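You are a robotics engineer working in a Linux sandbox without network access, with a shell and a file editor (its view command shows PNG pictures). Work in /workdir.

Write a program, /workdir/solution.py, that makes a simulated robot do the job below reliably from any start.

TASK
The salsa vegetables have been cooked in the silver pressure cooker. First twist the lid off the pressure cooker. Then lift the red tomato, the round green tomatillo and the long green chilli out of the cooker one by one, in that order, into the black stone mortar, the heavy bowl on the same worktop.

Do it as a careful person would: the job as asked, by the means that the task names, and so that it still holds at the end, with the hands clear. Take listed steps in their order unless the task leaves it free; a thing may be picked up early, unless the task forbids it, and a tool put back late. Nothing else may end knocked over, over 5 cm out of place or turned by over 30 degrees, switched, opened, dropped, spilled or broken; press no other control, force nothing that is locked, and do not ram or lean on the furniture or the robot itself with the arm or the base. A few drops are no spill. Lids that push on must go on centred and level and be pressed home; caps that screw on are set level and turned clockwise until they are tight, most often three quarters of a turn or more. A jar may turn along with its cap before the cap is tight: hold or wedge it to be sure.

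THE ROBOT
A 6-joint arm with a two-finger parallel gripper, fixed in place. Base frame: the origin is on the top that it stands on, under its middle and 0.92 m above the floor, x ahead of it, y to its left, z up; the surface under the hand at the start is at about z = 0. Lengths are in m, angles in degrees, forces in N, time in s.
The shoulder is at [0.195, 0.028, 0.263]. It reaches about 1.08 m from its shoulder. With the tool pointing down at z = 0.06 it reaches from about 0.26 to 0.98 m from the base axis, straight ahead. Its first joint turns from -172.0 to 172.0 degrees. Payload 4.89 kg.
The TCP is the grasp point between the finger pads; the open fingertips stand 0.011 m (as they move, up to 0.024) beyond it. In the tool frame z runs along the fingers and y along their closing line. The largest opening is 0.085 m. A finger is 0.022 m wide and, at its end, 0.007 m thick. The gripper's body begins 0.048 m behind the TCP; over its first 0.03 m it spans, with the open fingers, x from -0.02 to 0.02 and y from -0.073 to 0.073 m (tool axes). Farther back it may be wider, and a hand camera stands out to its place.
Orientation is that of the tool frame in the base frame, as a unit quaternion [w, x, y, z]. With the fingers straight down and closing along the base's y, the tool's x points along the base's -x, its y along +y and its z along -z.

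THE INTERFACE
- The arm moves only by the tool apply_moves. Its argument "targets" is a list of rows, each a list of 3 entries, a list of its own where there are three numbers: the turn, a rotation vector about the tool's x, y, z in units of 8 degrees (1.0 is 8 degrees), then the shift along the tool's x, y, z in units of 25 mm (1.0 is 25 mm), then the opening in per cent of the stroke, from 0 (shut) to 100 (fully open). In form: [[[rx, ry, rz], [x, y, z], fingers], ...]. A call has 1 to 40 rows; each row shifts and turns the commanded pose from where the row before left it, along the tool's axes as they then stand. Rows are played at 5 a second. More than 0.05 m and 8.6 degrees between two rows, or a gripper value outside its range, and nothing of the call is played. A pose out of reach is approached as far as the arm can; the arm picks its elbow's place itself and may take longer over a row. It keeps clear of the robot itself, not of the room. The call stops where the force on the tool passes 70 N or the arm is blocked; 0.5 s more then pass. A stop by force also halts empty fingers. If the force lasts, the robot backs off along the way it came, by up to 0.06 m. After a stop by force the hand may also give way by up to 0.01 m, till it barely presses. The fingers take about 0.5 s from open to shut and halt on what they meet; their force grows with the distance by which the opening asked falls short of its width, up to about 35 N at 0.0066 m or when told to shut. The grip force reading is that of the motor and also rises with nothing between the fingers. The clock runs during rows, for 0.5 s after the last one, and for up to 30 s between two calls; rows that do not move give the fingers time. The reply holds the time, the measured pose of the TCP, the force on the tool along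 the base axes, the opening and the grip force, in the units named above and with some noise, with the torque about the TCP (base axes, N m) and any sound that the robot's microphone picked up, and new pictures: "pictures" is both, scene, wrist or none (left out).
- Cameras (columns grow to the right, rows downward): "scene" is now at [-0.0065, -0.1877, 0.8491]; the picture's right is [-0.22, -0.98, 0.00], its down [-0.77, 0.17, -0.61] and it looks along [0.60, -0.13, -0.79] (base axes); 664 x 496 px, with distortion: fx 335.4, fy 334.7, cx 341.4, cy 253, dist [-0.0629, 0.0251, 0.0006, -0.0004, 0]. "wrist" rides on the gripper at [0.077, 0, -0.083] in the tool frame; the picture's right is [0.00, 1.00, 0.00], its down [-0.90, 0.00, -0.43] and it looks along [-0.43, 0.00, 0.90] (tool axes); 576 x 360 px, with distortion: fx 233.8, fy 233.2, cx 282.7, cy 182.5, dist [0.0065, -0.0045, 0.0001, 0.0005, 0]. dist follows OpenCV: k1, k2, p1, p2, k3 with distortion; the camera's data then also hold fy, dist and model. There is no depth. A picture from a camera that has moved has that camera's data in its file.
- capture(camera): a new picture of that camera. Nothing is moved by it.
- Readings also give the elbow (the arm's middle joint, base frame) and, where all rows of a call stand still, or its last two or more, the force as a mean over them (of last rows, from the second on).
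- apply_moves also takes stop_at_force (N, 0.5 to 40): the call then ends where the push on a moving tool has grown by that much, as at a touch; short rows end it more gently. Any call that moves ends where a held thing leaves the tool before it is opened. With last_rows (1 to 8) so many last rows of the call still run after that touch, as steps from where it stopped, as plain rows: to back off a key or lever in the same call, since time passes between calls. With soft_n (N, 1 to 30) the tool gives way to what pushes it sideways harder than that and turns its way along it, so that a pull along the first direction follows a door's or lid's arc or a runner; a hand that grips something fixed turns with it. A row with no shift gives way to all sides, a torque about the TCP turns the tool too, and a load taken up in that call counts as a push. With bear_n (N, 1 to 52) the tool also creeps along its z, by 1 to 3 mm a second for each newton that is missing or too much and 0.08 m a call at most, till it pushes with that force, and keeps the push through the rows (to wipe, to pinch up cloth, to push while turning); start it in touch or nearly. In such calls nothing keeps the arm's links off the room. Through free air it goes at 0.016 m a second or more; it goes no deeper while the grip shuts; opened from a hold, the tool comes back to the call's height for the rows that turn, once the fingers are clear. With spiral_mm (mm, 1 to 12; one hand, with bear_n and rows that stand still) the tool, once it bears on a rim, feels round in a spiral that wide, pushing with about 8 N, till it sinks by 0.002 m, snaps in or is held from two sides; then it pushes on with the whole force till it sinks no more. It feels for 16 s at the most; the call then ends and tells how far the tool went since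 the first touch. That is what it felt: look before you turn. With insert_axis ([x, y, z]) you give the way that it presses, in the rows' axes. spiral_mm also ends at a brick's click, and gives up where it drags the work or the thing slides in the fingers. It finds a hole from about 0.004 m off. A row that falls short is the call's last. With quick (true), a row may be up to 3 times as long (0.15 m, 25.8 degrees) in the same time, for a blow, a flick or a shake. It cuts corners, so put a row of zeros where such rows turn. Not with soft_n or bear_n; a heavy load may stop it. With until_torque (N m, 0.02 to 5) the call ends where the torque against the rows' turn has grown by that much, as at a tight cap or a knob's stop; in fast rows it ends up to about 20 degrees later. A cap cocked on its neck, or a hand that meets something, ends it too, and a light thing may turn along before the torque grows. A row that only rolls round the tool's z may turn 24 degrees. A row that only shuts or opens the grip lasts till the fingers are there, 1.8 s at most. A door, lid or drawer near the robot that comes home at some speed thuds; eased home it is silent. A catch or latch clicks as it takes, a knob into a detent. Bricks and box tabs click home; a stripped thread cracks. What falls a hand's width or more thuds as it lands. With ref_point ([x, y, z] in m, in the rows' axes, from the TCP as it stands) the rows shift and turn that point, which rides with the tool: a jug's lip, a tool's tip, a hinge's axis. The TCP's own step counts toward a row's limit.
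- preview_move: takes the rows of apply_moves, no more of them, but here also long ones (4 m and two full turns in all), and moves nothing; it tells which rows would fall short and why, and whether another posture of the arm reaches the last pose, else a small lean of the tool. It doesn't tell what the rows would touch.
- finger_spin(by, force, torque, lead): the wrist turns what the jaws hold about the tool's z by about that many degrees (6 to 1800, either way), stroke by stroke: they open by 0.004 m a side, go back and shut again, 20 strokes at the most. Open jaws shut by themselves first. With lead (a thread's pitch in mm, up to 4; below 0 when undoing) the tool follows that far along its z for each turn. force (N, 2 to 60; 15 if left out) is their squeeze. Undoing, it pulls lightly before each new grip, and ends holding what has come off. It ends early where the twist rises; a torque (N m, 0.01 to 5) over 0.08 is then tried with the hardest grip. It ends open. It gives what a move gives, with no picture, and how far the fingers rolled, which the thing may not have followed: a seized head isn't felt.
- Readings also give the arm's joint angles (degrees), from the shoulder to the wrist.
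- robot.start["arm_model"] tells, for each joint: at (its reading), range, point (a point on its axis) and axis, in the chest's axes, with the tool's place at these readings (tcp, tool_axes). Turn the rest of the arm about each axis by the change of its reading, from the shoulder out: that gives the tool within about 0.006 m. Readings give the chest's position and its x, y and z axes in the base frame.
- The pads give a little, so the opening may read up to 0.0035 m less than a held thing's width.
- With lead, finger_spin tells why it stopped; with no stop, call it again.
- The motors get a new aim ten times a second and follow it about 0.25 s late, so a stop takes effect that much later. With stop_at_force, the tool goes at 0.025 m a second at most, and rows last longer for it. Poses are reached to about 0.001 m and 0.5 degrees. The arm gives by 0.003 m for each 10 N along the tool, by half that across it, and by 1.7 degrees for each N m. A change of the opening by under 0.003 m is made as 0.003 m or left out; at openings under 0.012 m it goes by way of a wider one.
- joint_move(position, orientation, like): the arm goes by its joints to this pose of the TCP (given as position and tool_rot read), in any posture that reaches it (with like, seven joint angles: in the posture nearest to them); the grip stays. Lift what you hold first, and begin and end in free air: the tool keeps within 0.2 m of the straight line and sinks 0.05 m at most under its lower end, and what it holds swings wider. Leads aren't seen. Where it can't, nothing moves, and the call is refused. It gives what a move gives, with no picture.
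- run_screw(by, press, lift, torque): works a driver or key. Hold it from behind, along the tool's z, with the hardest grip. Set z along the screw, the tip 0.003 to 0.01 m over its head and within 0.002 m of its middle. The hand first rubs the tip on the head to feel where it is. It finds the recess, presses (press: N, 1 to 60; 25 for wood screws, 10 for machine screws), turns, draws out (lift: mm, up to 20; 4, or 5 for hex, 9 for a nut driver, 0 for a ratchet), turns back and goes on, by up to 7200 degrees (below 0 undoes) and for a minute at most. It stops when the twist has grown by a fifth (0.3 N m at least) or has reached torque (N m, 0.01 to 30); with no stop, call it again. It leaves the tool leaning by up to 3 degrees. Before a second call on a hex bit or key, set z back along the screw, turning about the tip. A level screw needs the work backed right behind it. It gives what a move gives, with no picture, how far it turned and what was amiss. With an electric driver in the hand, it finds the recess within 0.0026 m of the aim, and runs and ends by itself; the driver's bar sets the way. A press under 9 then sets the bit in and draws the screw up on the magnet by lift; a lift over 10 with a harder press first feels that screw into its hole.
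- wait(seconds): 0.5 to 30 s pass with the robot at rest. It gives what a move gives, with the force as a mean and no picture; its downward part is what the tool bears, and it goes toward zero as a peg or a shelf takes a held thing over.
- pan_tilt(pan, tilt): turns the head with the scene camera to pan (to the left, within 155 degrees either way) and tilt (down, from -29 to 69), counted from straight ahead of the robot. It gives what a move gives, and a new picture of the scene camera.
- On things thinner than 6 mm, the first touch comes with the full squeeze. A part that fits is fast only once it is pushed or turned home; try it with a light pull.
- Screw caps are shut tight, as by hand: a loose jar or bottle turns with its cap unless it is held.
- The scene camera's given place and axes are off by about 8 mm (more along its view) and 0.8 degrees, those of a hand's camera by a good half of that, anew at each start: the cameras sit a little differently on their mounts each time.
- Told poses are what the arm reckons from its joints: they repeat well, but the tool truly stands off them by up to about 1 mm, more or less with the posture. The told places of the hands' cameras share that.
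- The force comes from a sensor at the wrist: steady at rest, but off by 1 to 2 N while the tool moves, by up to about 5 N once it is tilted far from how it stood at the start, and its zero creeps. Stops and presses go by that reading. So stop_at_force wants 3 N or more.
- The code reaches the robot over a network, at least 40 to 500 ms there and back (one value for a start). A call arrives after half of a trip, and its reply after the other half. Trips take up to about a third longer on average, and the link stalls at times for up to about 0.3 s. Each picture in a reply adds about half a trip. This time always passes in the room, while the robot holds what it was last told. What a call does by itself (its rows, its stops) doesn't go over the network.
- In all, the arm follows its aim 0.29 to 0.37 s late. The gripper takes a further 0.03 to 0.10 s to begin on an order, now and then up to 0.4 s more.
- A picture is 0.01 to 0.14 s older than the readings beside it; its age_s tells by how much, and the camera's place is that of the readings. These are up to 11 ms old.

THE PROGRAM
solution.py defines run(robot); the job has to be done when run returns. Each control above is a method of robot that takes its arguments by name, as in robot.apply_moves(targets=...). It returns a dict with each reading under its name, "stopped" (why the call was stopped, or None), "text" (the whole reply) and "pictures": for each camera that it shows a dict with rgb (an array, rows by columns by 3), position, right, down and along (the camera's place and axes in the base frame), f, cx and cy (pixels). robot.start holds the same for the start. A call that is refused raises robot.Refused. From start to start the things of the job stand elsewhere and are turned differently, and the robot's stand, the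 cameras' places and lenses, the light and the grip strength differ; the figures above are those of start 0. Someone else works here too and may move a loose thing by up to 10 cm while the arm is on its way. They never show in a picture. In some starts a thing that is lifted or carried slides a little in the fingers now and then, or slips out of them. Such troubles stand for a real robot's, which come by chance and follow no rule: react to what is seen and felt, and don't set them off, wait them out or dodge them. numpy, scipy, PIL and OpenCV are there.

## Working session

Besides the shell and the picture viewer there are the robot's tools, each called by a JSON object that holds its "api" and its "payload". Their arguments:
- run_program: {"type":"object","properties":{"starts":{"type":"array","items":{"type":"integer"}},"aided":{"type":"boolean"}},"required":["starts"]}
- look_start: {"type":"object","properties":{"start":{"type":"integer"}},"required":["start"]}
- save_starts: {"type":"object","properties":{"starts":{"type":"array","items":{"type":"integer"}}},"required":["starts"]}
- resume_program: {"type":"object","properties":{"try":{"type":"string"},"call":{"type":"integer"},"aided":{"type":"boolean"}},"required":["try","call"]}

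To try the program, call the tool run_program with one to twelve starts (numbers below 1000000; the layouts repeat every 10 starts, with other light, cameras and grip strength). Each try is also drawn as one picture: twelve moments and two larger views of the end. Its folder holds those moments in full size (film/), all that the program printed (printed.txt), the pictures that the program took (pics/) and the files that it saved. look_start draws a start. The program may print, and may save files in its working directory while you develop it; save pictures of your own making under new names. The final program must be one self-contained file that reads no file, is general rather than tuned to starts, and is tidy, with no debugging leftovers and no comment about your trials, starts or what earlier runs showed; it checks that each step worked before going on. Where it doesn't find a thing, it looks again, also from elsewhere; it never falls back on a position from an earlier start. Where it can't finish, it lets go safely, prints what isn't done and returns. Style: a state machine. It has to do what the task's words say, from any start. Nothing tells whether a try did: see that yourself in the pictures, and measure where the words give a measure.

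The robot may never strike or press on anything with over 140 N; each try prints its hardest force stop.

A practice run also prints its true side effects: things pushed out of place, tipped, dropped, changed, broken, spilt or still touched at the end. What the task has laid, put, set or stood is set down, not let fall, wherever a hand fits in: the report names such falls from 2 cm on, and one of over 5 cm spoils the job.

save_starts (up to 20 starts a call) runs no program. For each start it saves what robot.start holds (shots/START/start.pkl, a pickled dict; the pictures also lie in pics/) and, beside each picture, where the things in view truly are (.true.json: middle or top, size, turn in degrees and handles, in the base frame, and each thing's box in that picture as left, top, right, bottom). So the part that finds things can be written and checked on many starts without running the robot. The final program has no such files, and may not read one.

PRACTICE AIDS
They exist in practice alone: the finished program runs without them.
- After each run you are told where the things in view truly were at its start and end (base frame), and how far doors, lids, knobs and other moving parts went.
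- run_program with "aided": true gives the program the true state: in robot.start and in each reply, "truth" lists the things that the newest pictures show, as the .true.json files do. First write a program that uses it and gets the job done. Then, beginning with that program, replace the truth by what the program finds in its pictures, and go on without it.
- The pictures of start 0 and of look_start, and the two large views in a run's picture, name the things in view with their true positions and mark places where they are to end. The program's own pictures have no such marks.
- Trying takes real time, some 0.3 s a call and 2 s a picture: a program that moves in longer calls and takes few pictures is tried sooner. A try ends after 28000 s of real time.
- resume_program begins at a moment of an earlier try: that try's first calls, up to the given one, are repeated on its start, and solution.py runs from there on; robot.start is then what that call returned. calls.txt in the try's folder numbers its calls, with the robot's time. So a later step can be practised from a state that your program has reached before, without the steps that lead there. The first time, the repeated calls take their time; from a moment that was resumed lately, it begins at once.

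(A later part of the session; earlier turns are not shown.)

```bash
cd /workdir && ls -la . src work runs | head -120 && cat src/00_head.py
```

```text
.:
total 40
drwxr-xr-x  8 agent agent 4096 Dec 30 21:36 .
drwxr-xr-x 22 root  root  4096 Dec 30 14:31 ..
drwxr-xr-x  2 agent agent 4096 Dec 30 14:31 pics
drwxr-xr-x 31 agent agent 4096 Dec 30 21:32 runs
drwxr-xr-x 22 agent agent 4096 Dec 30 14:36 shots
-rw-r--r--  1 agent agent 5783 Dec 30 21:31 solution.py
drwxr-xr-x  2 agent agent 4096 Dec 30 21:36 src
drwxr-xr-x  3 agent agent 4096 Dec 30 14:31 start0
drwxr-xr-x  2 agent agent 4096 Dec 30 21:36 work

runs:
total 124
drwxr-xr-x 31 agent agent 4096 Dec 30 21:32 .
drwxr-xr-x  8 agent agent 4096 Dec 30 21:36 ..
drwxr-xr-x  3 agent agent 4096 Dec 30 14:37 002_start1
drwxr-xr-x  4 agent agent 4096 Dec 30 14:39 003_start0
drwxr-xr-x  4 agent agent 4096 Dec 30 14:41 004_start0
drwxr-xr-x  4 agent agent 4096 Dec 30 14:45 005_start0
drwxr-xr-x  4 agent agent 4096 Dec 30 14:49 006_start4
drwxr-xr-x  4 agent agent 4096 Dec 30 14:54 007_start4
drwxr-xr-x  4 agent agent 4096 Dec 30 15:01 008_start4
drwxr-xr-x  4 agent agent 4096 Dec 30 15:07 009_start4
drwxr-xr-x  4 agent agent 4096 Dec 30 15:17 010_start4
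drwxr-xr-x  4 agent agent 4096 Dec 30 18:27 011_start4
drwxr-xr-x  4 agent agent 4096 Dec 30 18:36 012_start4
drwxr-xr-x  4 agent agent 4096 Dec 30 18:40 013_start4
drwxr-xr-x  4 agent agent 4096 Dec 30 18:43 014_start4
drwxr-xr-x  4 agent agent 4096 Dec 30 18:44 015_start4
drwxr-xr-x  4 agent agent 4096 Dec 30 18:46 016_start0
drwxr-xr-x  4 agent agent 4096 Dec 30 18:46 016_start1
drwxr-xr-x  4 agent agent 4096 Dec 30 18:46 016_start4
drwxr-xr-x  4 agent agent 4096 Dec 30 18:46 016_start5
drwxr-xr-x  4 agent agent 4096 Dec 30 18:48 017_start4
drwxr-xr-x  4 agent agent 4096 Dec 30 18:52 018_start0
drwxr-xr-x  4 agent agent 4096 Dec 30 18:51 018_start1
drwxr-xr-x  4 agent agent 4096 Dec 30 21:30 019_start1
drwxr-xr-x  4 agent agent 4096 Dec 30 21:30 019_start5
drwxr-xr-x  4 agent agent 4096 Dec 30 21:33 020_start2
drwxr-xr-x  4 agent agent 4096 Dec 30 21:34 020_start3
drwxr-xr-x  4 agent agent 4096 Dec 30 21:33 020_start6
drwxr-xr-x  4 agent agent 4096 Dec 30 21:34 020_start7
drwxr-xr-x  4 agent agent 4096 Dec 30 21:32 020_start8
drwxr-xr-x  4 agent agent 4096 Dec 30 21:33 020_start9

src:
total 36
drwxr-xr-x 2 agent agent 4096 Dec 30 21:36 .
drwxr-xr-x 8 agent agent 4096 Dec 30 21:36 ..
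-rw-r--r-- 1 agent agent 4170 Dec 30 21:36 00_head.py
-rw-r--r-- 1 agent agent 6937 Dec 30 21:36 10_arm.py
-rw-r--r-- 1 agent agent 8278 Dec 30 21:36 20_eye.py

work:
total 12952
drwxr-xr-x 2 agent agent    4096 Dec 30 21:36 .
drwxr-xr-x 8 agent agent    4096 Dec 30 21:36 ..
-rw-r--r-- 1 agent agent    3128 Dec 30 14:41 cal.py
-rw-r--r-- 1 agent agent     614 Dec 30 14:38 e1.py
-rw-r--r-- 1 agent agent     696 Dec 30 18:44 e10.py
-rw-r--r-- 1 agent agent     575 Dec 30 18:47 e11.py
-rw-r--r-- 1 agent agent    2283 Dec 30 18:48 e12.py
-rw-r--r-- 1 agent agent    1048 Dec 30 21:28 e13.py
-rw-r--r-- 1 agent agent    2774 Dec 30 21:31 e14.py
-rw-r--r-- 1 agent agent     719 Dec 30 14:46 e2.py
-rw-r--r-- 1 agent agent     736 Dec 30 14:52 e3.py
-rw-r--r-- 1 agent agent     481 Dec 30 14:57 e4.py
-rw-r--r-- 1 agent agent     756 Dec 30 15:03 e5.py
-rw-r--r-- 1 agent agent     799 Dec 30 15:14 e6.py
-rw-r--r-- 1 agent agent     814 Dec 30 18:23 e7.py
-rw-r--r-- 1 agent agent     667 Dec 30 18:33 e8.py
-rw-r--r-- 1 agent agent     368 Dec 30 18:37 e9.py
-rw-r--r-- 1 agent agent 2166419 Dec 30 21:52 g.png
-rw-r--r-- 1 agent agent     552 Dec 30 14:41 grid.py
-rw-r--r-- 1 agent agent     799 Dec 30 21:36 h.py
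-rw-r--r-- 1 agent agent    3009 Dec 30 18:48 lib.py
-rw-r--r-- 1 agent agent 3297970 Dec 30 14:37 m1.png
-rw-r--r-- 1 agent agent 3351566 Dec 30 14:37 m2.png
-rw-r--r-- 1 agent agent 4336481 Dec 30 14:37 m3.png
-rw-r--r-- 1 agent agent     970 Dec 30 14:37 mont.py
-rw-r--r-- 1 agent agent    1144 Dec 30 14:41 ov.py
-rw-r--r-- 1 agent agent     993 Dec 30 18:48 ov2.py
-rw-r--r-- 1 agent agent    1440 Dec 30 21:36 t1.py
-rw-r--r-- 1 agent agent     575 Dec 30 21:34 tags.py
"""Twist the lid off the pressure cooker and move the three vegetables into the mortar.

The hand camera is calibrated on the worktop's grain and then measures everything. The lid
sits tighter on the pot than the pot on the worktop, so the fingers first work the lid's
handle against the pot's handle, then bear on the lid's middle and turn it the rest of the way.
Lengths are in metres, angles in degrees and forces in newtons, all in the robot's base frame.
"""
from dataclasses import dataclass

import cv2
import numpy as np
from scipy import ndimage
from scipy.optimize import least_squares
from scipy.spatial.transform import Rotation

UP = np.array([0.0, 0.0, 1.0])

# The cooker, with heights above the worktop.
POT_RADIUS, POT_INNER_RADIUS, POT_RIM, POT_FLOOR = 0.105, 0.096, 0.150, 0.006
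LID_RADIUS, LID_EDGE, LID_DOME = 0.111, 0.158, 0.178
KNOB_RADIUS, KNOB_TOP = 0.014, 0.206
HANDLE_WIDTH, HANDLE_THICKNESS, HANDLE_END = 0.028, 0.018, 0.25
LID_HANDLE_Z, POT_HANDLE_Z = 0.168, 0.128
LID_UNDERSIDE = 0.151

# The mortar.
MORTAR_RADIUS, MORTAR_RIM = 0.100, 0.100

# The hand camera's place in the tool frame, and how far its view leans towards the fingers.
CAMERA_AT, CAMERA_LEAN = np.array([0.077, 0.0, -0.083]), 25.5
STROKE = 0.085


class Setback(Exception):
    """A step did not go as planned; the hand withdraws and looks again."""


class CannotFinish(Exception):
    """There is no safe way to go on."""


# ---------------------------------------------------------------- geometry

def wrap(angle):
    return (angle + 180.0) % 360.0 - 180.0


def heading(angle):
    """Level unit vector(s) at this angle from the base's x."""
    a = np.radians(angle)
    return np.stack([np.cos(a), np.sin(a), np.zeros_like(a)], axis=-1)


def bearing(vector):
    return float(np.degrees(np.arctan2(vector[1], vector[0])))


def level(point, z=0.0):
    return np.array([point[0], point[1], z])


def apart(a, b):
    """Distance as seen from above."""
    return float(np.hypot(a[0] - b[0], a[1] - b[1]))


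def turn(rotvec):
    return Rotation.from_rotvec(rotvec, degrees=True).as_matrix()


def hand_down(yaw, pitch=0.0, roll=0.0):
    """Fingers down with the camera behind them as seen along `yaw`.

    `pitch` leans the wrist forwards along `yaw` and `roll` leans it to the left.
    """
    upright = turn(yaw * UP) @ np.diag([-1.0, 1.0, -1.0])
    return upright @ turn([0.0, pitch, 0.0]) @ turn([roll, 0.0, 0.0])


def lean_and_yaw(rot):
    """Split an orientation into a lean (rotation vector) and the yaw of an upright hand."""
    axis = np.cross(-UP, rot[:, 2])
    angle = np.degrees(np.arctan2(np.linalg.norm(axis), -rot[2, 2]))
    lean = axis / max(np.linalg.norm(axis), 1e-9) * angle
    return lean, bearing(-(turn(-lean) @ rot)[:, 0])


def fingertip_reach(opening):
    """How far the fingertips stand beyond the TCP: the linkage swings them on an arc."""
    return 0.024 - 0.057 * (0.9954 - np.sqrt(1.0 - (opening / 0.114 - 0.096) ** 2))


def hand_parts(opening):
    """The gripper as convex parts in the tool frame, each given by its eight corners."""
    def part(lower, upper):
        return np.array([[x, y, z] for x0, x1, y0, y1, z in (lower, upper)
                         for x in (x0, x1) for y in (y0, y1)])

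    half, tip = opening / 2, fingertip_reach(opening)
    elbow_z = np.interp(opening, [0.0, STROKE], [-0.062, -0.090])
    finger = [
        part((-0.011, 0.011, half, half + 0.008, tip),
             (-0.011, 0.011, half, half + 0.008, tip - 0.007)),
        part((-0.011, 0.011, half, half + 0.0135, tip - 0.007),
             (-0.011, 0.011, half, half + 0.0135, tip - 0.038)),
        part((-0.015, 0.015, half, half + 0.015, tip - 0.038),
             (-0.015, 0.015, half, half + 0.032, tip - 0.045)),
        part((-0.009, 0.009, half + 0.018, half + 0.032, tip - 0.045),
             (-0.009, 0.009, 0.055, 0.071, elbow_z)),
        part((-0.018, 0.018, half, half + 0.014, tip - 0.042),
             (-0.020, 0.020, 0.006, 0.020, -0.085)),
    ]
    palm = part((-0.015, 0.015, -0.020, 0.020, -0.048), (-0.020, 0.020, -0.044, 0.044, -0.090))
    return finger + [p * [1, -1, 1] for p in finger] + [palm]
```

```bash
cd /workdir && cat src/10_arm.py src/20_eye.py
```

```text
# ---------------------------------------------------------------- the arm

class Kinematics:
    """Joint angles for a pose, from the robot's own description of its arm."""

    def __init__(self, start):
        model = start["arm_model"]
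        chest, axes = np.array(start["chest position"]), np.array(start["chest axes"]).T
        self.used = [i for i, axis in enumerate(model["axis"]) if np.linalg.norm(axis) > 0.5]
        self.home = np.array(model["at"])[self.used]
        self.range = np.array(model["range"])[self.used]
        self.points = np.array(model["point"])[self.used] @ axes.T + chest
        self.axes = np.array(model["axis"])[self.used] @ axes.T
        self.tcp = axes @ model["tcp"] + chest
        self.tool = axes @ np.array(model["tool_axes"]).T

    def forward(self, joints):
        rot, shift, lines = np.eye(3), np.zeros(3), []
        steps = turn(self.axes * (joints - self.home)[:, None])
        for point, axis, step in zip(self.points, self.axes, steps):
            lines.append((rot @ point + shift, rot @ axis))
            rot, shift = rot @ step, shift + rot @ (point - step @ point)
        tcp = rot @ self.tcp + shift
        points, axes = np.array(lines).transpose(1, 0, 2)
        return tcp, rot @ self.tool, np.hstack([np.cross(axes, tcp - points), axes]).T

    def solve(self, position, rot):
        """Joint angles in the arm's starting posture, or None if a joint would near its end."""
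        joints = self.home.copy()
        joints[0] += wrap(bearing(position - self.points[0]) - bearing(self.tcp - self.points[0]))
        joints[-1] += wrap(joints[0] - self.home[0]
                           - lean_and_yaw(rot)[1] + lean_and_yaw(self.tool)[1])
        for _ in range(40):
            tcp, tool, jacobian = self.forward(joints)
            error = np.r_[position - tcp, Rotation.from_matrix(rot @ tool.T).as_rotvec()]
            if np.abs(error).max() < 3e-4:
                joints[-1] = wrap(joints[-1])
                margin = np.array([5, 5, 12, 5, 5, 3])
                inside = (joints > self.range[:, 0] + margin) & (joints < self.range[:, 1] - margin)
                return joints if inside.all() else None
            step = np.linalg.solve(jacobian.T @ jacobian + 1e-5 * np.eye(6), jacobian.T @ error)
            joints += np.degrees(step) / max(1.0, np.abs(step).max() / 0.3)
        return None


class Arm:
    """Absolute moves on top of the robot's relative rows."""

    def __init__(self, robot):
        self.robot = robot
        self.kinematics = Kinematics(robot.start)
        self.reading = robot.start
        self.aim = self.position, self.rot
        self.grip = 100.0
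        self.lost_hold = False

    @property
    def position(self):
        return np.array(self.reading["position"], float)

    @property
    def rot(self):
        w, x, y, z = self.reading["tool_rot"]
        return Rotation.from_quat([x, y, z, w]).as_matrix()

    @property
    def force(self):
        return np.array(self.reading["ft_force"], float)

    @property
    def width(self):
        return float(self.reading["width"])

    def reaches(self, position, rot):
        return self.kinematics.solve(position, rot) is not None

    def follow(self, poses, pressing=False, **options):
        """Play poses as rows. Returns why the robot stopped early, or None.

        The rows count from the commanded pose, which is kept in `aim`. It is taken from the
        readings again wherever the two part, unless the hand is knowingly pressing on something.
        """
        for first in range(0, len(poses), 40):
            rows, (position, rot) = [], self.aim
            for goal, goal_rot in poses[first:first + 40]:
                spin = Rotation.from_matrix(rot.T @ goal_rot).as_rotvec(degrees=True)
                rows.append([(spin / 8.0).tolist(), (rot.T @ (goal - position) / 0.025).tolist(),
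                             self.grip])
                position, rot = goal, goal_rot
            self.reading = self.robot.apply_moves(targets=rows, **options)
            stopped = self.reading["stopped"]
            askew = np.degrees(Rotation.from_matrix(rot.T @ self.rot).magnitude())
            astray = np.linalg.norm(position - self.position) > 0.002 or askew > 1.0
            if stopped or (astray and not pressing):
                position, rot = self.position, self.rot
            self.aim = position, rot
            if stopped:
                self.lost_hold |= "left the tool" in stopped
                return stopped
        return None

    def line(self, goal, goal_rot=None, step=0.03, spin=7.5):
        """Poses along a straight line, turning the way round that the last joint allows."""
        position, rot = self.aim
        goal = np.array(goal, float)
        goal_rot = rot if goal_rot is None else goal_rot
        (lean, yaw), (goal_lean, goal_yaw) = lean_and_yaw(rot), lean_and_yaw(goal_rot)
        swing = wrap(goal_yaw - yaw)
        joints = self.kinematics.solve(goal, goal_rot) if abs(swing) > 3.0 else None
        if joints is not None:
            change = joints - np.array(self.reading["joint angles"])[self.kinematics.used]
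            swing += 360.0 * round((change[0] - change[-1] - swing) / 360.0)
        count = int(np.ceil(max(np.linalg.norm(goal - position) / step, 1.0,
                                (abs(swing) + np.linalg.norm(goal_lean - lean)) / spin)))
        return [(position + (goal - position) * k,
                 turn(lean + (goal_lean - lean) * k) @ hand_down(yaw + swing * k))
                for k in np.arange(1, count + 1) / count]

    def move(self, goal, goal_rot=None, step=0.03, spin=7.5):
        """Go through free air and check the arrival."""
        goal_rot = self.aim[1] if goal_rot is None else goal_rot
        for _ in range(3):
            stopped = self.follow(self.line(goal, goal_rot, step, spin))
            if stopped and "left the tool" not in stopped:
                raise Setback("the hand was stopped on its way")
            if not stopped and np.linalg.norm(self.aim[0] - goal) < 1e-6:
                return
        if np.linalg.norm(self.position - goal) > 0.005:
            raise Setback("the hand did not get where it was sent")

    def feel(self, goal, force, step=0.003):
        """Go slowly towards `goal`; True if something was touched on the way."""
        return self.follow(self.line(goal, step=step), stop_at_force=force) is not None

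    def rise(self, z, step=0.03):
        if self.aim[0][2] < z - 0.002:
            self.move(level(self.aim[0], z), step=step)

    def set_fingers(self, opening, rows=2, pressing=False):
        self.grip = float(np.clip(100.0 * opening / STROKE, 0.0, 100.0))
        self.follow([self.aim] * rows, pressing=pressing)

    def rest(self):
        """The force on the tool, as a mean while it stands still."""
        self.reading = self.robot.wait(seconds=0.5)
        return self.force


# ---------------------------------------------------------------- the hand camera

class Picture:
    """One picture of the hand camera, seen through the calibrated mount."""

    def __init__(self, data, reading, mount):
        self.rgb = np.ascontiguousarray(data["rgb"])
        self.told_at = np.array(data["position"], float)
        self.told_axes = np.array([data["right"], data["down"], data["along"]], float).T
        self.matrix = np.array([[data["f"], 0.0, data["cx"]],
                                [0.0, data.get("fy", data["f"]), data["cy"]], [0.0, 0.0, 1.0]])
        self.dist = np.array(data.get("dist", np.zeros(5)), float)
        w, x, y, z = reading["tool_rot"]
        self.tool = np.array(reading["position"]), Rotation.from_quat([x, y, z, w]).as_matrix()
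        self.opening = min(float(reading["width"]), STROKE)
        self.colour = np.log(cv2.GaussianBlur(self.rgb.astype(np.float32), (0, 0), 0.7) + 6.0)
        self.grey = self.colour.mean(axis=2)
        fine = cv2.GaussianBlur(self.grey, (0, 0), 0.8) - cv2.GaussianBlur(self.grey, (0, 0), 2.5)
        self.grain = cv2.GaussianBlur(np.abs(fine), (0, 0), 2.0)
        self.set_mount(mount)

    def camera(self, mount):
        return (self.told_at + self.told_axes @ mount[:3],
                self.told_axes @ Rotation.from_rotvec(mount[3:6]).as_matrix())

    def set_mount(self, mount):
        self.at, self.axes = self.camera(mount)
        hand = np.zeros(self.grey.shape, np.uint8)
        for part in hand_parts(self.opening):
            pixels = self.project(self.tool[0] + part @ self.tool[1].T)
            cv2.fillConvexPoly(hand, cv2.convexHull(pixels.astype(np.int32)), 1)
        self.clear = 1.0 - cv2.dilate(hand, np.ones((7, 7), np.uint8)).astype(np.float32)

    def project(self, points):
        local = (points - self.at) @ self.axes
        depth = np.maximum(local[..., 2], 1e-3)
        x, y = np.clip(local[..., 0] / depth, -2, 2), np.clip(local[..., 1] / depth, -2, 2)
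        k1, k2, p1, p2, k3 = self.dist
        r2 = x * x + y * y
        scale = 1.0 + r2 * (k1 + r2 * (k2 + r2 * k3))
        bent = np.stack([x * scale + 2 * p1 * x * y + p2 * (r2 + 2 * x * x),
                         y * scale + 2 * p2 * x * y + p1 * (r2 + 2 * y * y)], axis=-1)
        return bent * self.matrix.diagonal()[:2] + self.matrix[:2, 2]

    def rays(self, pixels):
        """Directions in the camera's own axes."""
        flat = cv2.undistortPoints(np.asarray(pixels, float).reshape(-1, 1, 2),
                                   self.matrix, self.dist).reshape(-1, 2)
        return np.c_[flat, np.ones(len(flat))]

    def sample(self, image, points):
        """The image's values at a 2-D array of points in space; NaN where they are not seen."""
        pixels = self.project(points).astype(np.float32)
        values = cv2.remap(image, pixels, None, cv2.INTER_LINEAR)
        values[cv2.remap(self.clear, pixels, None, cv2.INTER_LINEAR) < 0.99] = np.nan
        return values


def hit_level(origin, directions, z):
    return origin + directions * ((z - origin[2]) / directions[..., 2])[..., None]


def calibrate(pictures):
    """The camera's true mount and the worktop's height, from grain seen in several pictures.

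    Returns (shift, rotation vector, height) as one vector, or None with too few matches.
    """
    sift = cv2.SIFT_create(2000, contrastThreshold=0.015, enable_precise_upscale=True)
    features = []
    for picture in pictures:
        keys, descriptors = sift.detectAndCompute(cv2.cvtColor(picture.rgb, cv2.COLOR_RGB2GRAY),
                                                  picture.clear.astype(np.uint8))
        if len(keys) > 50:
            features.append((picture, picture.rays([k.pt for k in keys]), descriptors))

    def misfit(mount, first, rays, second, other_rays):
        (at, axes), (other_at, other_axes) = first.camera(mount), second.camera(mount)
        local = (hit_level(at, rays @ axes.T, mount[6]) - other_at) @ other_axes
        return (local[:, :2] / local[:, 2:] - other_rays[:, :2]) * second.matrix[0, 0]

    pairs = []
    for i, (first, rays, descriptors) in enumerate(features):
        for second, other_rays, other_descriptors in features[:i]:
            found = cv2.BFMatcher().knnMatch(descriptors, other_descriptors, k=2)
            match = np.array([(a.queryIdx, a.trainIdx) for a, b in found
                              if a.distance < 0.8 * b.distance], int).reshape(-1, 2)
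            a, b = rays[match[:, 0]], other_rays[match[:, 1]]
            near = np.linalg.norm(misfit(np.zeros(7), first, a, second, b), axis=1) < 30.0
            if near.sum() >= 30:
                _, flat = cv2.findHomography(a[near, :2], b[near, :2], cv2.RANSAC, 0.004)
                flat = flat.ravel() > 0
                if flat.sum() >= 30:
                    pairs.append((first, a[near][flat], second, b[near][flat]))
    if len(pairs) < 3:
        return None
    expected = np.array([0.02] * 3 + [0.03] * 3 + [0.003])
    fit = least_squares(
        lambda m: np.concatenate([misfit(m, *pair).ravel() for pair in pairs] + [m / expected]),
        np.zeros(7), loss="soft_l1", f_scale=0.5, x_scale=0.01)
    return fit.x if np.median(np.abs(fit.fun)) < 0.6 else None


class Grid:
    """A square of level sample points; axis 0 runs along x and axis 1 along y."""

    def __init__(self, centre, half, step):
        self.step = step
        ticks = np.arange(-round(half / step), round(half / step) + 1) * step
        self.flat = np.stack(np.meshgrid(centre[0] + ticks, centre[1] + ticks, [0.0],
                                         indexing="ij"), axis=-1)[:, :, 0]

    def at(self, z):
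        return self.flat + z * UP

    def distance(self, point):
        return np.linalg.norm(self.flat[..., :2] - point[:2], axis=-1)

    def ring_mean(self, values, inner, outer, least=0.5):
        """The mean over a ring round each point; NaN where too little of the ring is seen."""
        size = int(outer / self.step) + 1
        radius = np.hypot(*np.mgrid[-size:size + 1, -size:size + 1]) * self.step
        ring = ((radius >= inner) & (radius <= outer)).astype(np.float32)
        seen = np.isfinite(values)
        total, share = (cv2.filter2D(a.astype(np.float32), -1, ring / ring.sum(),
                                     borderType=cv2.BORDER_CONSTANT)
                        for a in (np.where(seen, values, 0.0), seen))
        return np.where(share > least, total / np.maximum(share, 1e-6), np.nan)

    def peaks(self, score, least, count=4):
        score = np.nan_to_num(score, nan=-1e9)
        tops = (score == ndimage.maximum_filter(score, int(0.06 / self.step))) & (score > least)
        return self.flat[tops][np.argsort(-score[tops])][:count]


def mean_seen(values, axis=None, least=1):
    """The mean without the NaNs; NaN where fewer than `least` values are left."""
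    count = np.isfinite(values).sum(axis=axis)
    return np.where(count >= least, np.nansum(values, axis=axis) / np.maximum(count, 1), np.nan)


def fit_circle(picture, guess, radius, z, slack=0.02):
    """Fit a level circle of known radius to the edges near `guess`.

    Returns its centre and the share of its outline that has an edge.
    """
    spokes = heading(np.arange(0.0, 360.0, 3.0))
    pitch = 0.0005
    offsets = np.arange(-slack - 0.008, slack + 0.008, pitch)
    pixel = (picture.at[2] - z) / picture.matrix[0, 0] / pitch
    centre, share = level(guess), 0.0
    for reach in (slack, 0.003):
        points = centre + z * UP + spokes[:, None] * (radius + offsets)[None, :, None]
        slope = ndimage.gaussian_filter1d(picture.sample(picture.colour, points),
                                          0.7 * pixel, axis=1, order=1) * pixel
        edge = np.nan_to_num(np.linalg.norm(slope, axis=2))
        vote = edge / (edge + 0.15)
        shifts = Grid(np.zeros(2), reach, 0.001 if reach > 0.005 else pitch).flat.reshape(-1, 3)
        shifts = shifts[np.linalg.norm(shifts, axis=1) <= reach]
        column = np.round((shifts @ spokes.T - offsets[0]) / pitch).astype(int)
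        votes = vote[np.arange(len(spokes)), column]
        best = np.argmax(votes.sum(axis=1))
        centre, share = centre + shifts[best], float(np.mean(votes[best] > 0.3))
    return centre, share
```

```bash
cd /workdir && cat work/lib.py work/e14.py work/h.py work/t1.py work/tags.py work/grid.py
```

```text
import numpy as np, cv2, pickle
from scipy.spatial.transform import Rotation as Rot

def down(yaw, pitch=0.0):
    """Fingers down; the camera side of the hand faces away from `yaw`."""
    base = np.diag([-1.0, 1.0, -1.0])
    return Rot.from_euler('z', yaw, degrees=True).as_matrix() @ base @ Rot.from_euler('y', pitch, degrees=True).as_matrix()

class Arm:
    def __init__(s, robot):
        s.r = robot; s.last = robot.start; s.grip = 100.0; s.log=[]
        s.truth={}
        s.note(robot.start); s.cp, s.cR = s.p, s.R
    def note(s, rep):
        if 'position' in rep: s.last = rep
        for t in rep.get('truth', []) or []: s.truth[t['name']] = t
        s.seen = rep.get('truth')
        return rep
    @property
    def p(s): return np.array(s.last['position'], float)
    @property
    def R(s):
        w,x,y,z = s.last['tool_rot']; return Rot.from_quat([x,y,z,w]).as_matrix()
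    def rows(s, poses, grip=None):
        p, R = s.cp, s.cR; out=[]
        for q, Q in poses:
            out.append([(Rot.from_matrix(R.T@Q).as_rotvec(degrees=True)/8).tolist(), (R.T@(q-p)/0.025).tolist(), s.grip if grip is None else grip])
            p, R = q, Q
        return out
    def line(s, q, Q=None, step=0.04, turn=8.0):
        p, R = s.cp, s.cR; q=np.array(q,float); Q = R if Q is None else Q
        rv = Rot.from_matrix(R.T@Q).as_rotvec()
        n = max(1, int(np.ceil(max(np.linalg.norm(q-p)/step, np.degrees(np.linalg.norm(rv))/turn))))
        return [(p+(q-p)*k/n, R@Rot.from_rotvec(rv*k/n).as_matrix()) for k in range(1,n+1)]
    def play(s, rows, **kw):
        for i in range(0,len(rows),40):
            rep = s.note(s.r.apply_moves(targets=rows[i:i+40], **kw))
            for r,t,_ in rows[i:i+40]:
                s.cp = s.cp + s.cR@np.array(t)*0.025; s.cR = s.cR@Rot.from_rotvec(np.array(r)*8.,degrees=True).as_matrix()
            if rep['stopped'] or 'bear_n' in kw or 'soft_n' in kw: s.cp, s.cR = s.p, s.R
            if rep['stopped']: print('STOP', rep['stopped'][:60]); break
        return rep
    def go(s, q, Q=None, step=0.04, turn=8.0, **kw):
        return s.play(s.rows(s.line(q,Q,step,turn)), **kw)
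    def fingers(s, g, n=2, **kw):
        s.grip=float(g)
        return s.play([[[0,0,0],[0,0,0],s.grip]]*n, **kw)
    def shot(s, cam='wrist'):
        rep = s.note(s.r.capture(camera=cam)); s.log.append(dict(s.last, pictures=rep['pictures'], truth=rep.get('truth')))
        return rep['pictures'][cam]
    def show(s, tag=''):
        l=s.last; print(tag, *[l.get(k) for k in ('clock','position','ft_force','moment','width','grip_force')], 'rpy', np.round(Rot.from_matrix(s.R@np.diag([-1.,1,-1])).as_euler('xyz',degrees=True),1))
    def look(s, cam, yaw, pitch=25.5):
        Q=down(yaw,pitch); s.go(np.array(cam)-Q@np.array([0.077,0,-0.083]),Q); return s.shot()
    def tr(s, cam='scene', keys=('cooker','tomat','jalap')):
        s.shot(cam); print('   T', [(t['name'],t['centre'],t.get('yaw'),t.get('tilt')) for t in s.seen if any(k in t['name'] for k in keys)])
def lidpose(a):
    t=a.truth['pressure cooker lid']; h=t['yaw']-90
    return np.array([t['centre'][0]-0.0695*np.cos(np.radians(h)),t['centre'][1]-0.0695*np.sin(np.radians(h)),0]),h
def pol(r,b,z): return np.array([r*np.cos(np.radians(b)),r*np.sin(np.radians(b)),z])
def run(robot):
    a=Arm(robot)
    def look(tag,*x):
        a.look(*x); a.log[-1]['tag']=tag
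    try: job(a,look)
    finally: pickle.dump(a.log,open('log.pkl','wb'))
def job(a,look):
    a.go([a.p[0],a.p[1],0.45]); print(a.last.keys())
    look('s1',pol(0.60,20,0.62),20,20)
    look('s2',pol(0.52,-15,0.55),25,0)
    look('s3',pol(0.62,-45,0.60),-45,25)
    c,h=lidpose(a)
    look('lid0',c+pol(0.06,h,0.47),h)
    c,h=lidpose(a)
    r=0.14; A=0.044
    def S(phi): return max(0,0.028+(A-0.058*np.cos(np.radians(phi)))/np.sin(np.radians(phi)))
    def at(phi,back=0):
        ang=h+np.degrees(S(phi)*0.85/r)
        Q=down(ang)@Rot.from_euler('x',phi,degrees=True).as_matrix()
        return c+pol(r,ang,0.148)-Q[:,2]*(back-0.003), Q
    a.grip=85.
    a.go(*at(22,0.12)); a.go(*at(22,0.06)); a.shot(); a.log[-1]['tag']='pre'
    a.go(*at(22),step=0.005,stop_at_force=8)
    a.fingers(0,3); a.show()
    a.play(a.rows([at(phi) for phi in range(24,53,2)])); a.show()
    a.fingers(75,3)
    a.go(*at(52,0.04),step=0.02); a.go(a.cp+[0,0,0.1],at(30)[1])
    a.grip=100.
    look('lid1',c+pol(0.06,h,0.47),h)
    pot=a.truth['pressure cooker']['yaw']; c,h=lidpose(a); print('rel',h+90-pot,'pot',pot)
    a.go(c+[0,0,0.25],down(h-20))
    a.go(c+[0,0,0.2]); a.go(c+[0,0,0.17],step=0.002,stop_at_force=4)
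    a.play([[[0,0,0],[0,0,0],100]]*8,bear_n=50)
    n=int((44-(h+90-pot))/2)
    a.play([[[0,0,-2/8],[0,0,0],100]]*n,bear_n=50); a.show()
    a.go(a.cp+[0,0,0.03],step=0.01); a.go(c+[0,0,0.26])
    look('lid2',c+pol(0.06,h,0.47),h)
    pot=a.truth['pressure cooker']['yaw']; c,h=lidpose(a); print('rel',h+90-pot,'pot',pot)
    a.grip=60.
    a.go(c+[0,0,0.25],down(h)); a.go(c+[0,0,0.207],step=0.01); a.fingers(0,4)
    a.go(c+[0,0,0.217],step=0.002)
    if a.last['ft_force'][2]<-10: a.go(c+[0,0,0.207],step=0.002); a.fingers(60); print('LOCKED'); return
    a.go(c+[0,0,0.24],step=0.01)
    s=c+[-0.08,0.30,0]
    a.go(s+[0,0,0.24],step=0.03); a.go(s+[0,0,0.07],step=0.02)
    a.go(s+[0,0,0.04],step=0.002,stop_at_force=4); a.show('down')
    a.fingers(70,3); a.go(s+[0,0,0.3]); a.grip=100.
    look('pot0',c+pol(0.05,-45,0.45),-45); look('pot1',c+pol(0.02,-45,0.30),-45); look('pot2',c+pol(0.04,45,0.30),-45)
    print([(t['name'],np.round(t['centre'][:2]-c[:2],3).tolist(),t['yaw']) for t in a.seen if 'toma' in t['name'] or 'jal' in t['name']])
    m=np.array(a.truth['lava stone mortar']['centre'])
    a.go(a.cp+[0,0,0.15])
    look('m0',m+[-0.05,0,0.36],0,15); look('m1',m+[-0.04,0,0.26],0,15)
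import sys, glob, pickle, time, json, numpy as np, cv2
def load():
    src=''.join(open(f).read() for f in sorted(glob.glob('/workdir/src/*.py')))
    import types; m=types.ModuleType('sol'); sys.modules['sol']=m; exec(compile(src,'sol','exec'),m.__dict__); return m
S=load()
np.set_printoptions(precision=4,suppress=True,linewidth=170)
def getlog(d):
    log=[l for l in pickle.load(open(d+'/log.pkl','rb')) if 'wrist' in l['pictures']]
    for l in log: l['pic']=S.Picture(l['pictures']['wrist'],l,np.zeros(7))
    mount=S.calibrate([l['pic'] for l in log[:3]])
    for l in log: l['pic'].set_mount(mount)
    return log,mount
def truth(l,name):
    for t in l['truth'] or []:
        if t['name']==name: return t
def axis(t,off):
    h=t['yaw']-90; return S.level(t['centre'])-off*S.heading(h),h
from h import *
ims=[]
for d in sorted(glob.glob('runs/020*')):
    t=time.time(); log,m=getlog(d); t=time.time()-t
    full=S.calibrate([l['pic'] for l in log])
    print(d,round(t,1),m[:3]*1e3,np.degrees(m[3:6]),m[6]*1e3,'| diff',(full-m)[[0,1,2,6]]*1e3)
    for l in log:
        p=l['pic']; tag=l['tag']
        if tag in('lid0','lid2','s3'):
            c,h=axis(truth(l,'pressure cooker lid'),0.0695)
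            print('  ',tag,[(z,np.round((S.fit_circle(p,c+[.005,-.008,0],0.111,z)[0]-c)[:2]*1e3,1).tolist(),round(S.fit_circle(p,c,0.111,z)[1],2)) for z in(0.152,0.156,0.160)])
        if tag in('pot0','pot1'):
            c,h=axis(truth(l,'pressure cooker'),0.075)
            print('  ',tag,[(r,np.round((S.fit_circle(p,c+[.005,-.008,0],r,0.15)[0]-c)[:2]*1e3,1).tolist(),round(S.fit_circle(p,c,r,0.15)[1],2)) for r in(0.1,0.103,0.105)])
        if tag in('m0','m1'):
            c=S.level(truth(l,'lava stone mortar')['centre'])
            print('  ',tag,[(z,np.round((S.fit_circle(p,c+[.005,-.008,0],0.1,z)[0]-c)[:2]*1e3,1).tolist(),round(S.fit_circle(p,c,0.1,z)[1],2)) for z in(0.085,0.092,0.1)])
    p=log[2]['pic']; im=p.rgb.copy(); im[p.clear==0]=im[p.clear==0]//2+np.array([0,0,100],np.uint8); ims.append(im)
cv2.imwrite('work/g.png',np.vstack([np.hstack(ims[:3]),np.hstack(ims[3:])])[:,:,::-1])
K=S.Kinematics(pickle.load(open('shots/9/start.pkl','rb')))
for l in log[::2]: print(K.solve(*l['pic'].tool),l['joint angles'])
import sys,pickle,cv2,numpy as np
out,cols,sc,tags=sys.argv[1],int(sys.argv[2]),float(sys.argv[3]),sys.argv[4].split(',')
ims=[]
for d in sys.argv[5:]:
    for l in pickle.load(open(d+'/log.pkl','rb')):
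        if l.get('tag') in tags:
            im=cv2.resize(l['pictures']['wrist']['rgb'],None,fx=sc,fy=sc,interpolation=cv2.INTER_AREA).copy()
            cv2.putText(im,d[5:]+' '+l['tag'],(3,12),0,0.4,(255,255,0),1); ims.append(im)
while len(ims)%cols: ims.append(0*ims[0])
cv2.imwrite(out,np.vstack([np.hstack(ims[i:i+cols]) for i in range(0,len(ims),cols)])[:,:,::-1])
import sys, cv2, numpy as np
out, cols, sc = sys.argv[1], int(sys.argv[2]), float(sys.argv[3])
ims=[cv2.imread(f) for f in sys.argv[4:]]
h,w=ims[0].shape[:2]; h=int(h*sc); w=int(w*sc)
ims=[cv2.resize(i,(w,h),interpolation=cv2.INTER_CUBIC if sc>1 else cv2.INTER_AREA) for i in ims]
for i,f in zip(ims,sys.argv[4:]): cv2.putText(i,'/'.join(f.split('/')[-3:]).replace('pics/','')[:40],(3,12),0,0.4,(0,255,255),1)
while len(ims)%cols: ims.append(np.zeros_like(ims[0]))
cv2.imwrite(out,np.vstack([np.hstack(ims[i:i+cols]) for i in range(0,len(ims),cols)]))
```

View /workdir/work/g.png

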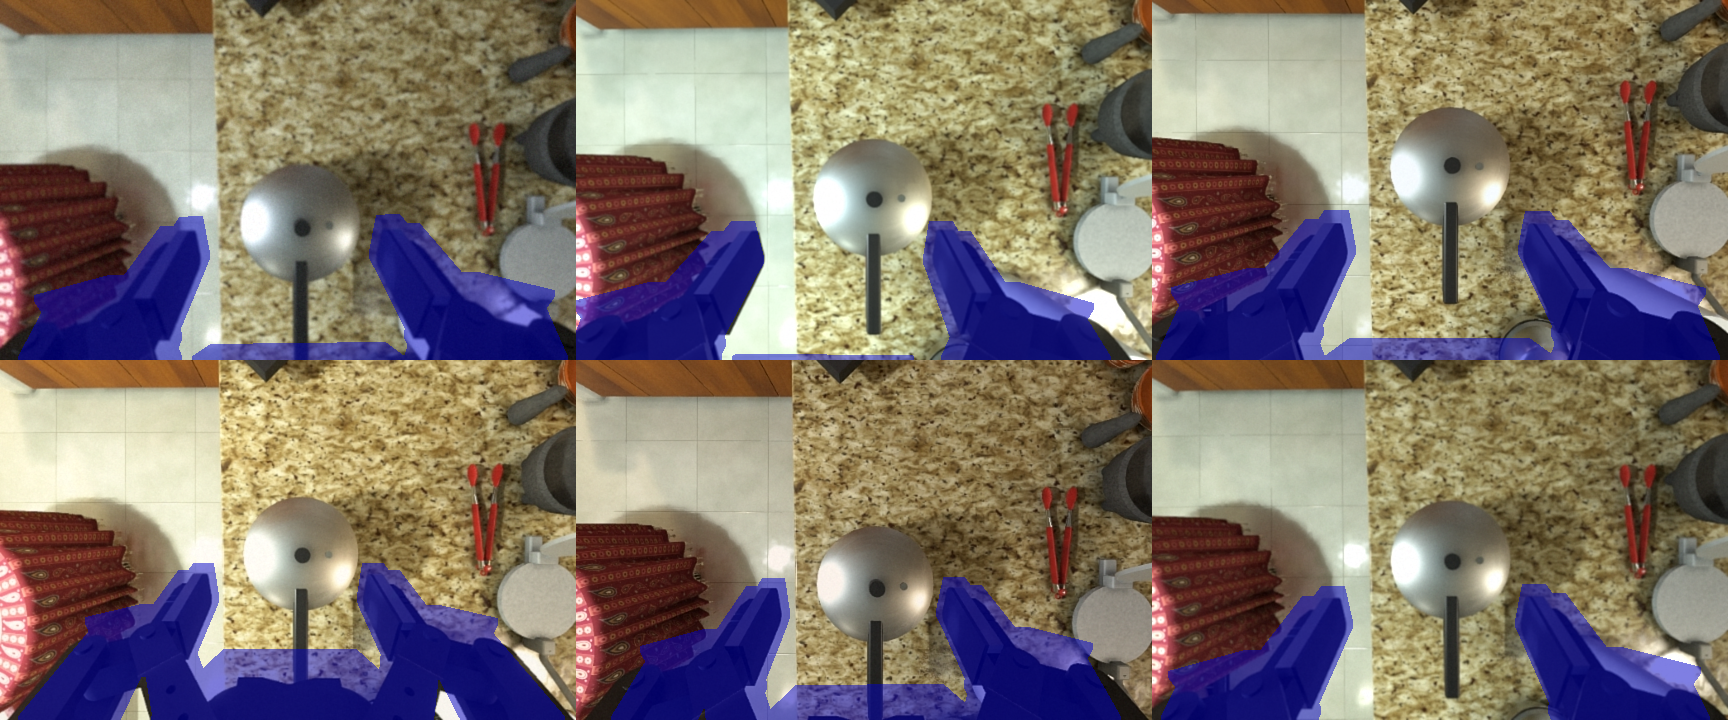

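```bash
cd /workdir && python work/tags.py work/g2.png 3 1 pot0,pot1,pot2,m0,m1,lid2 runs/020_start3 runs/020_start9 && cat runs/020_start3/calls.txt | head -60
```

```text
1 1.4 s apply_moves
2 6.4 s apply_moves
3 6.5 s capture
4 9.3 s apply_moves
5 9.5 s capture
6 12.4 s apply_moves
7 12.6 s capture
8 14.5 s apply_moves
9 14.7 s capture
10 16.6 s apply_moves
11 17.8 s apply_moves
12 18.0 s capture
13 21.5 s apply_moves
14 23.4 s apply_moves
15 27.2 s apply_moves
16 29.7 s apply_moves
17 31.0 s apply_moves
18 32.4 s apply_moves
19 34.5 s apply_moves
20 34.6 s capture
21 36.3 s apply_moves
22 37.6 s apply_moves
23 39.9 s apply_moves
24 42.4 s apply_moves
25 45.4 s apply_moves
26 46.8 s apply_moves
27 48.0 s apply_moves
28 49.7 s apply_moves
29 49.9 s capture
30 51.6 s apply_moves
31 53.4 s apply_moves
32 55.5 s apply_moves
33 57.5 s apply_moves
34 59.0 s apply_moves
35 62.0 s apply_moves
36 64.7 s apply_moves
37 67.1 s apply_moves
38 68.7 s apply_moves
39 70.9 s apply_moves
40 73.8 s apply_moves
41 74.0 s capture
42 75.7 s apply_moves
43 75.8 s capture
44 77.2 s apply_moves
45 77.4 s capture
46 79.1 s apply_moves
47 83.2 s apply_moves
48 83.4 s capture
49 84.9 s apply_moves
50 85.1 s capture
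```

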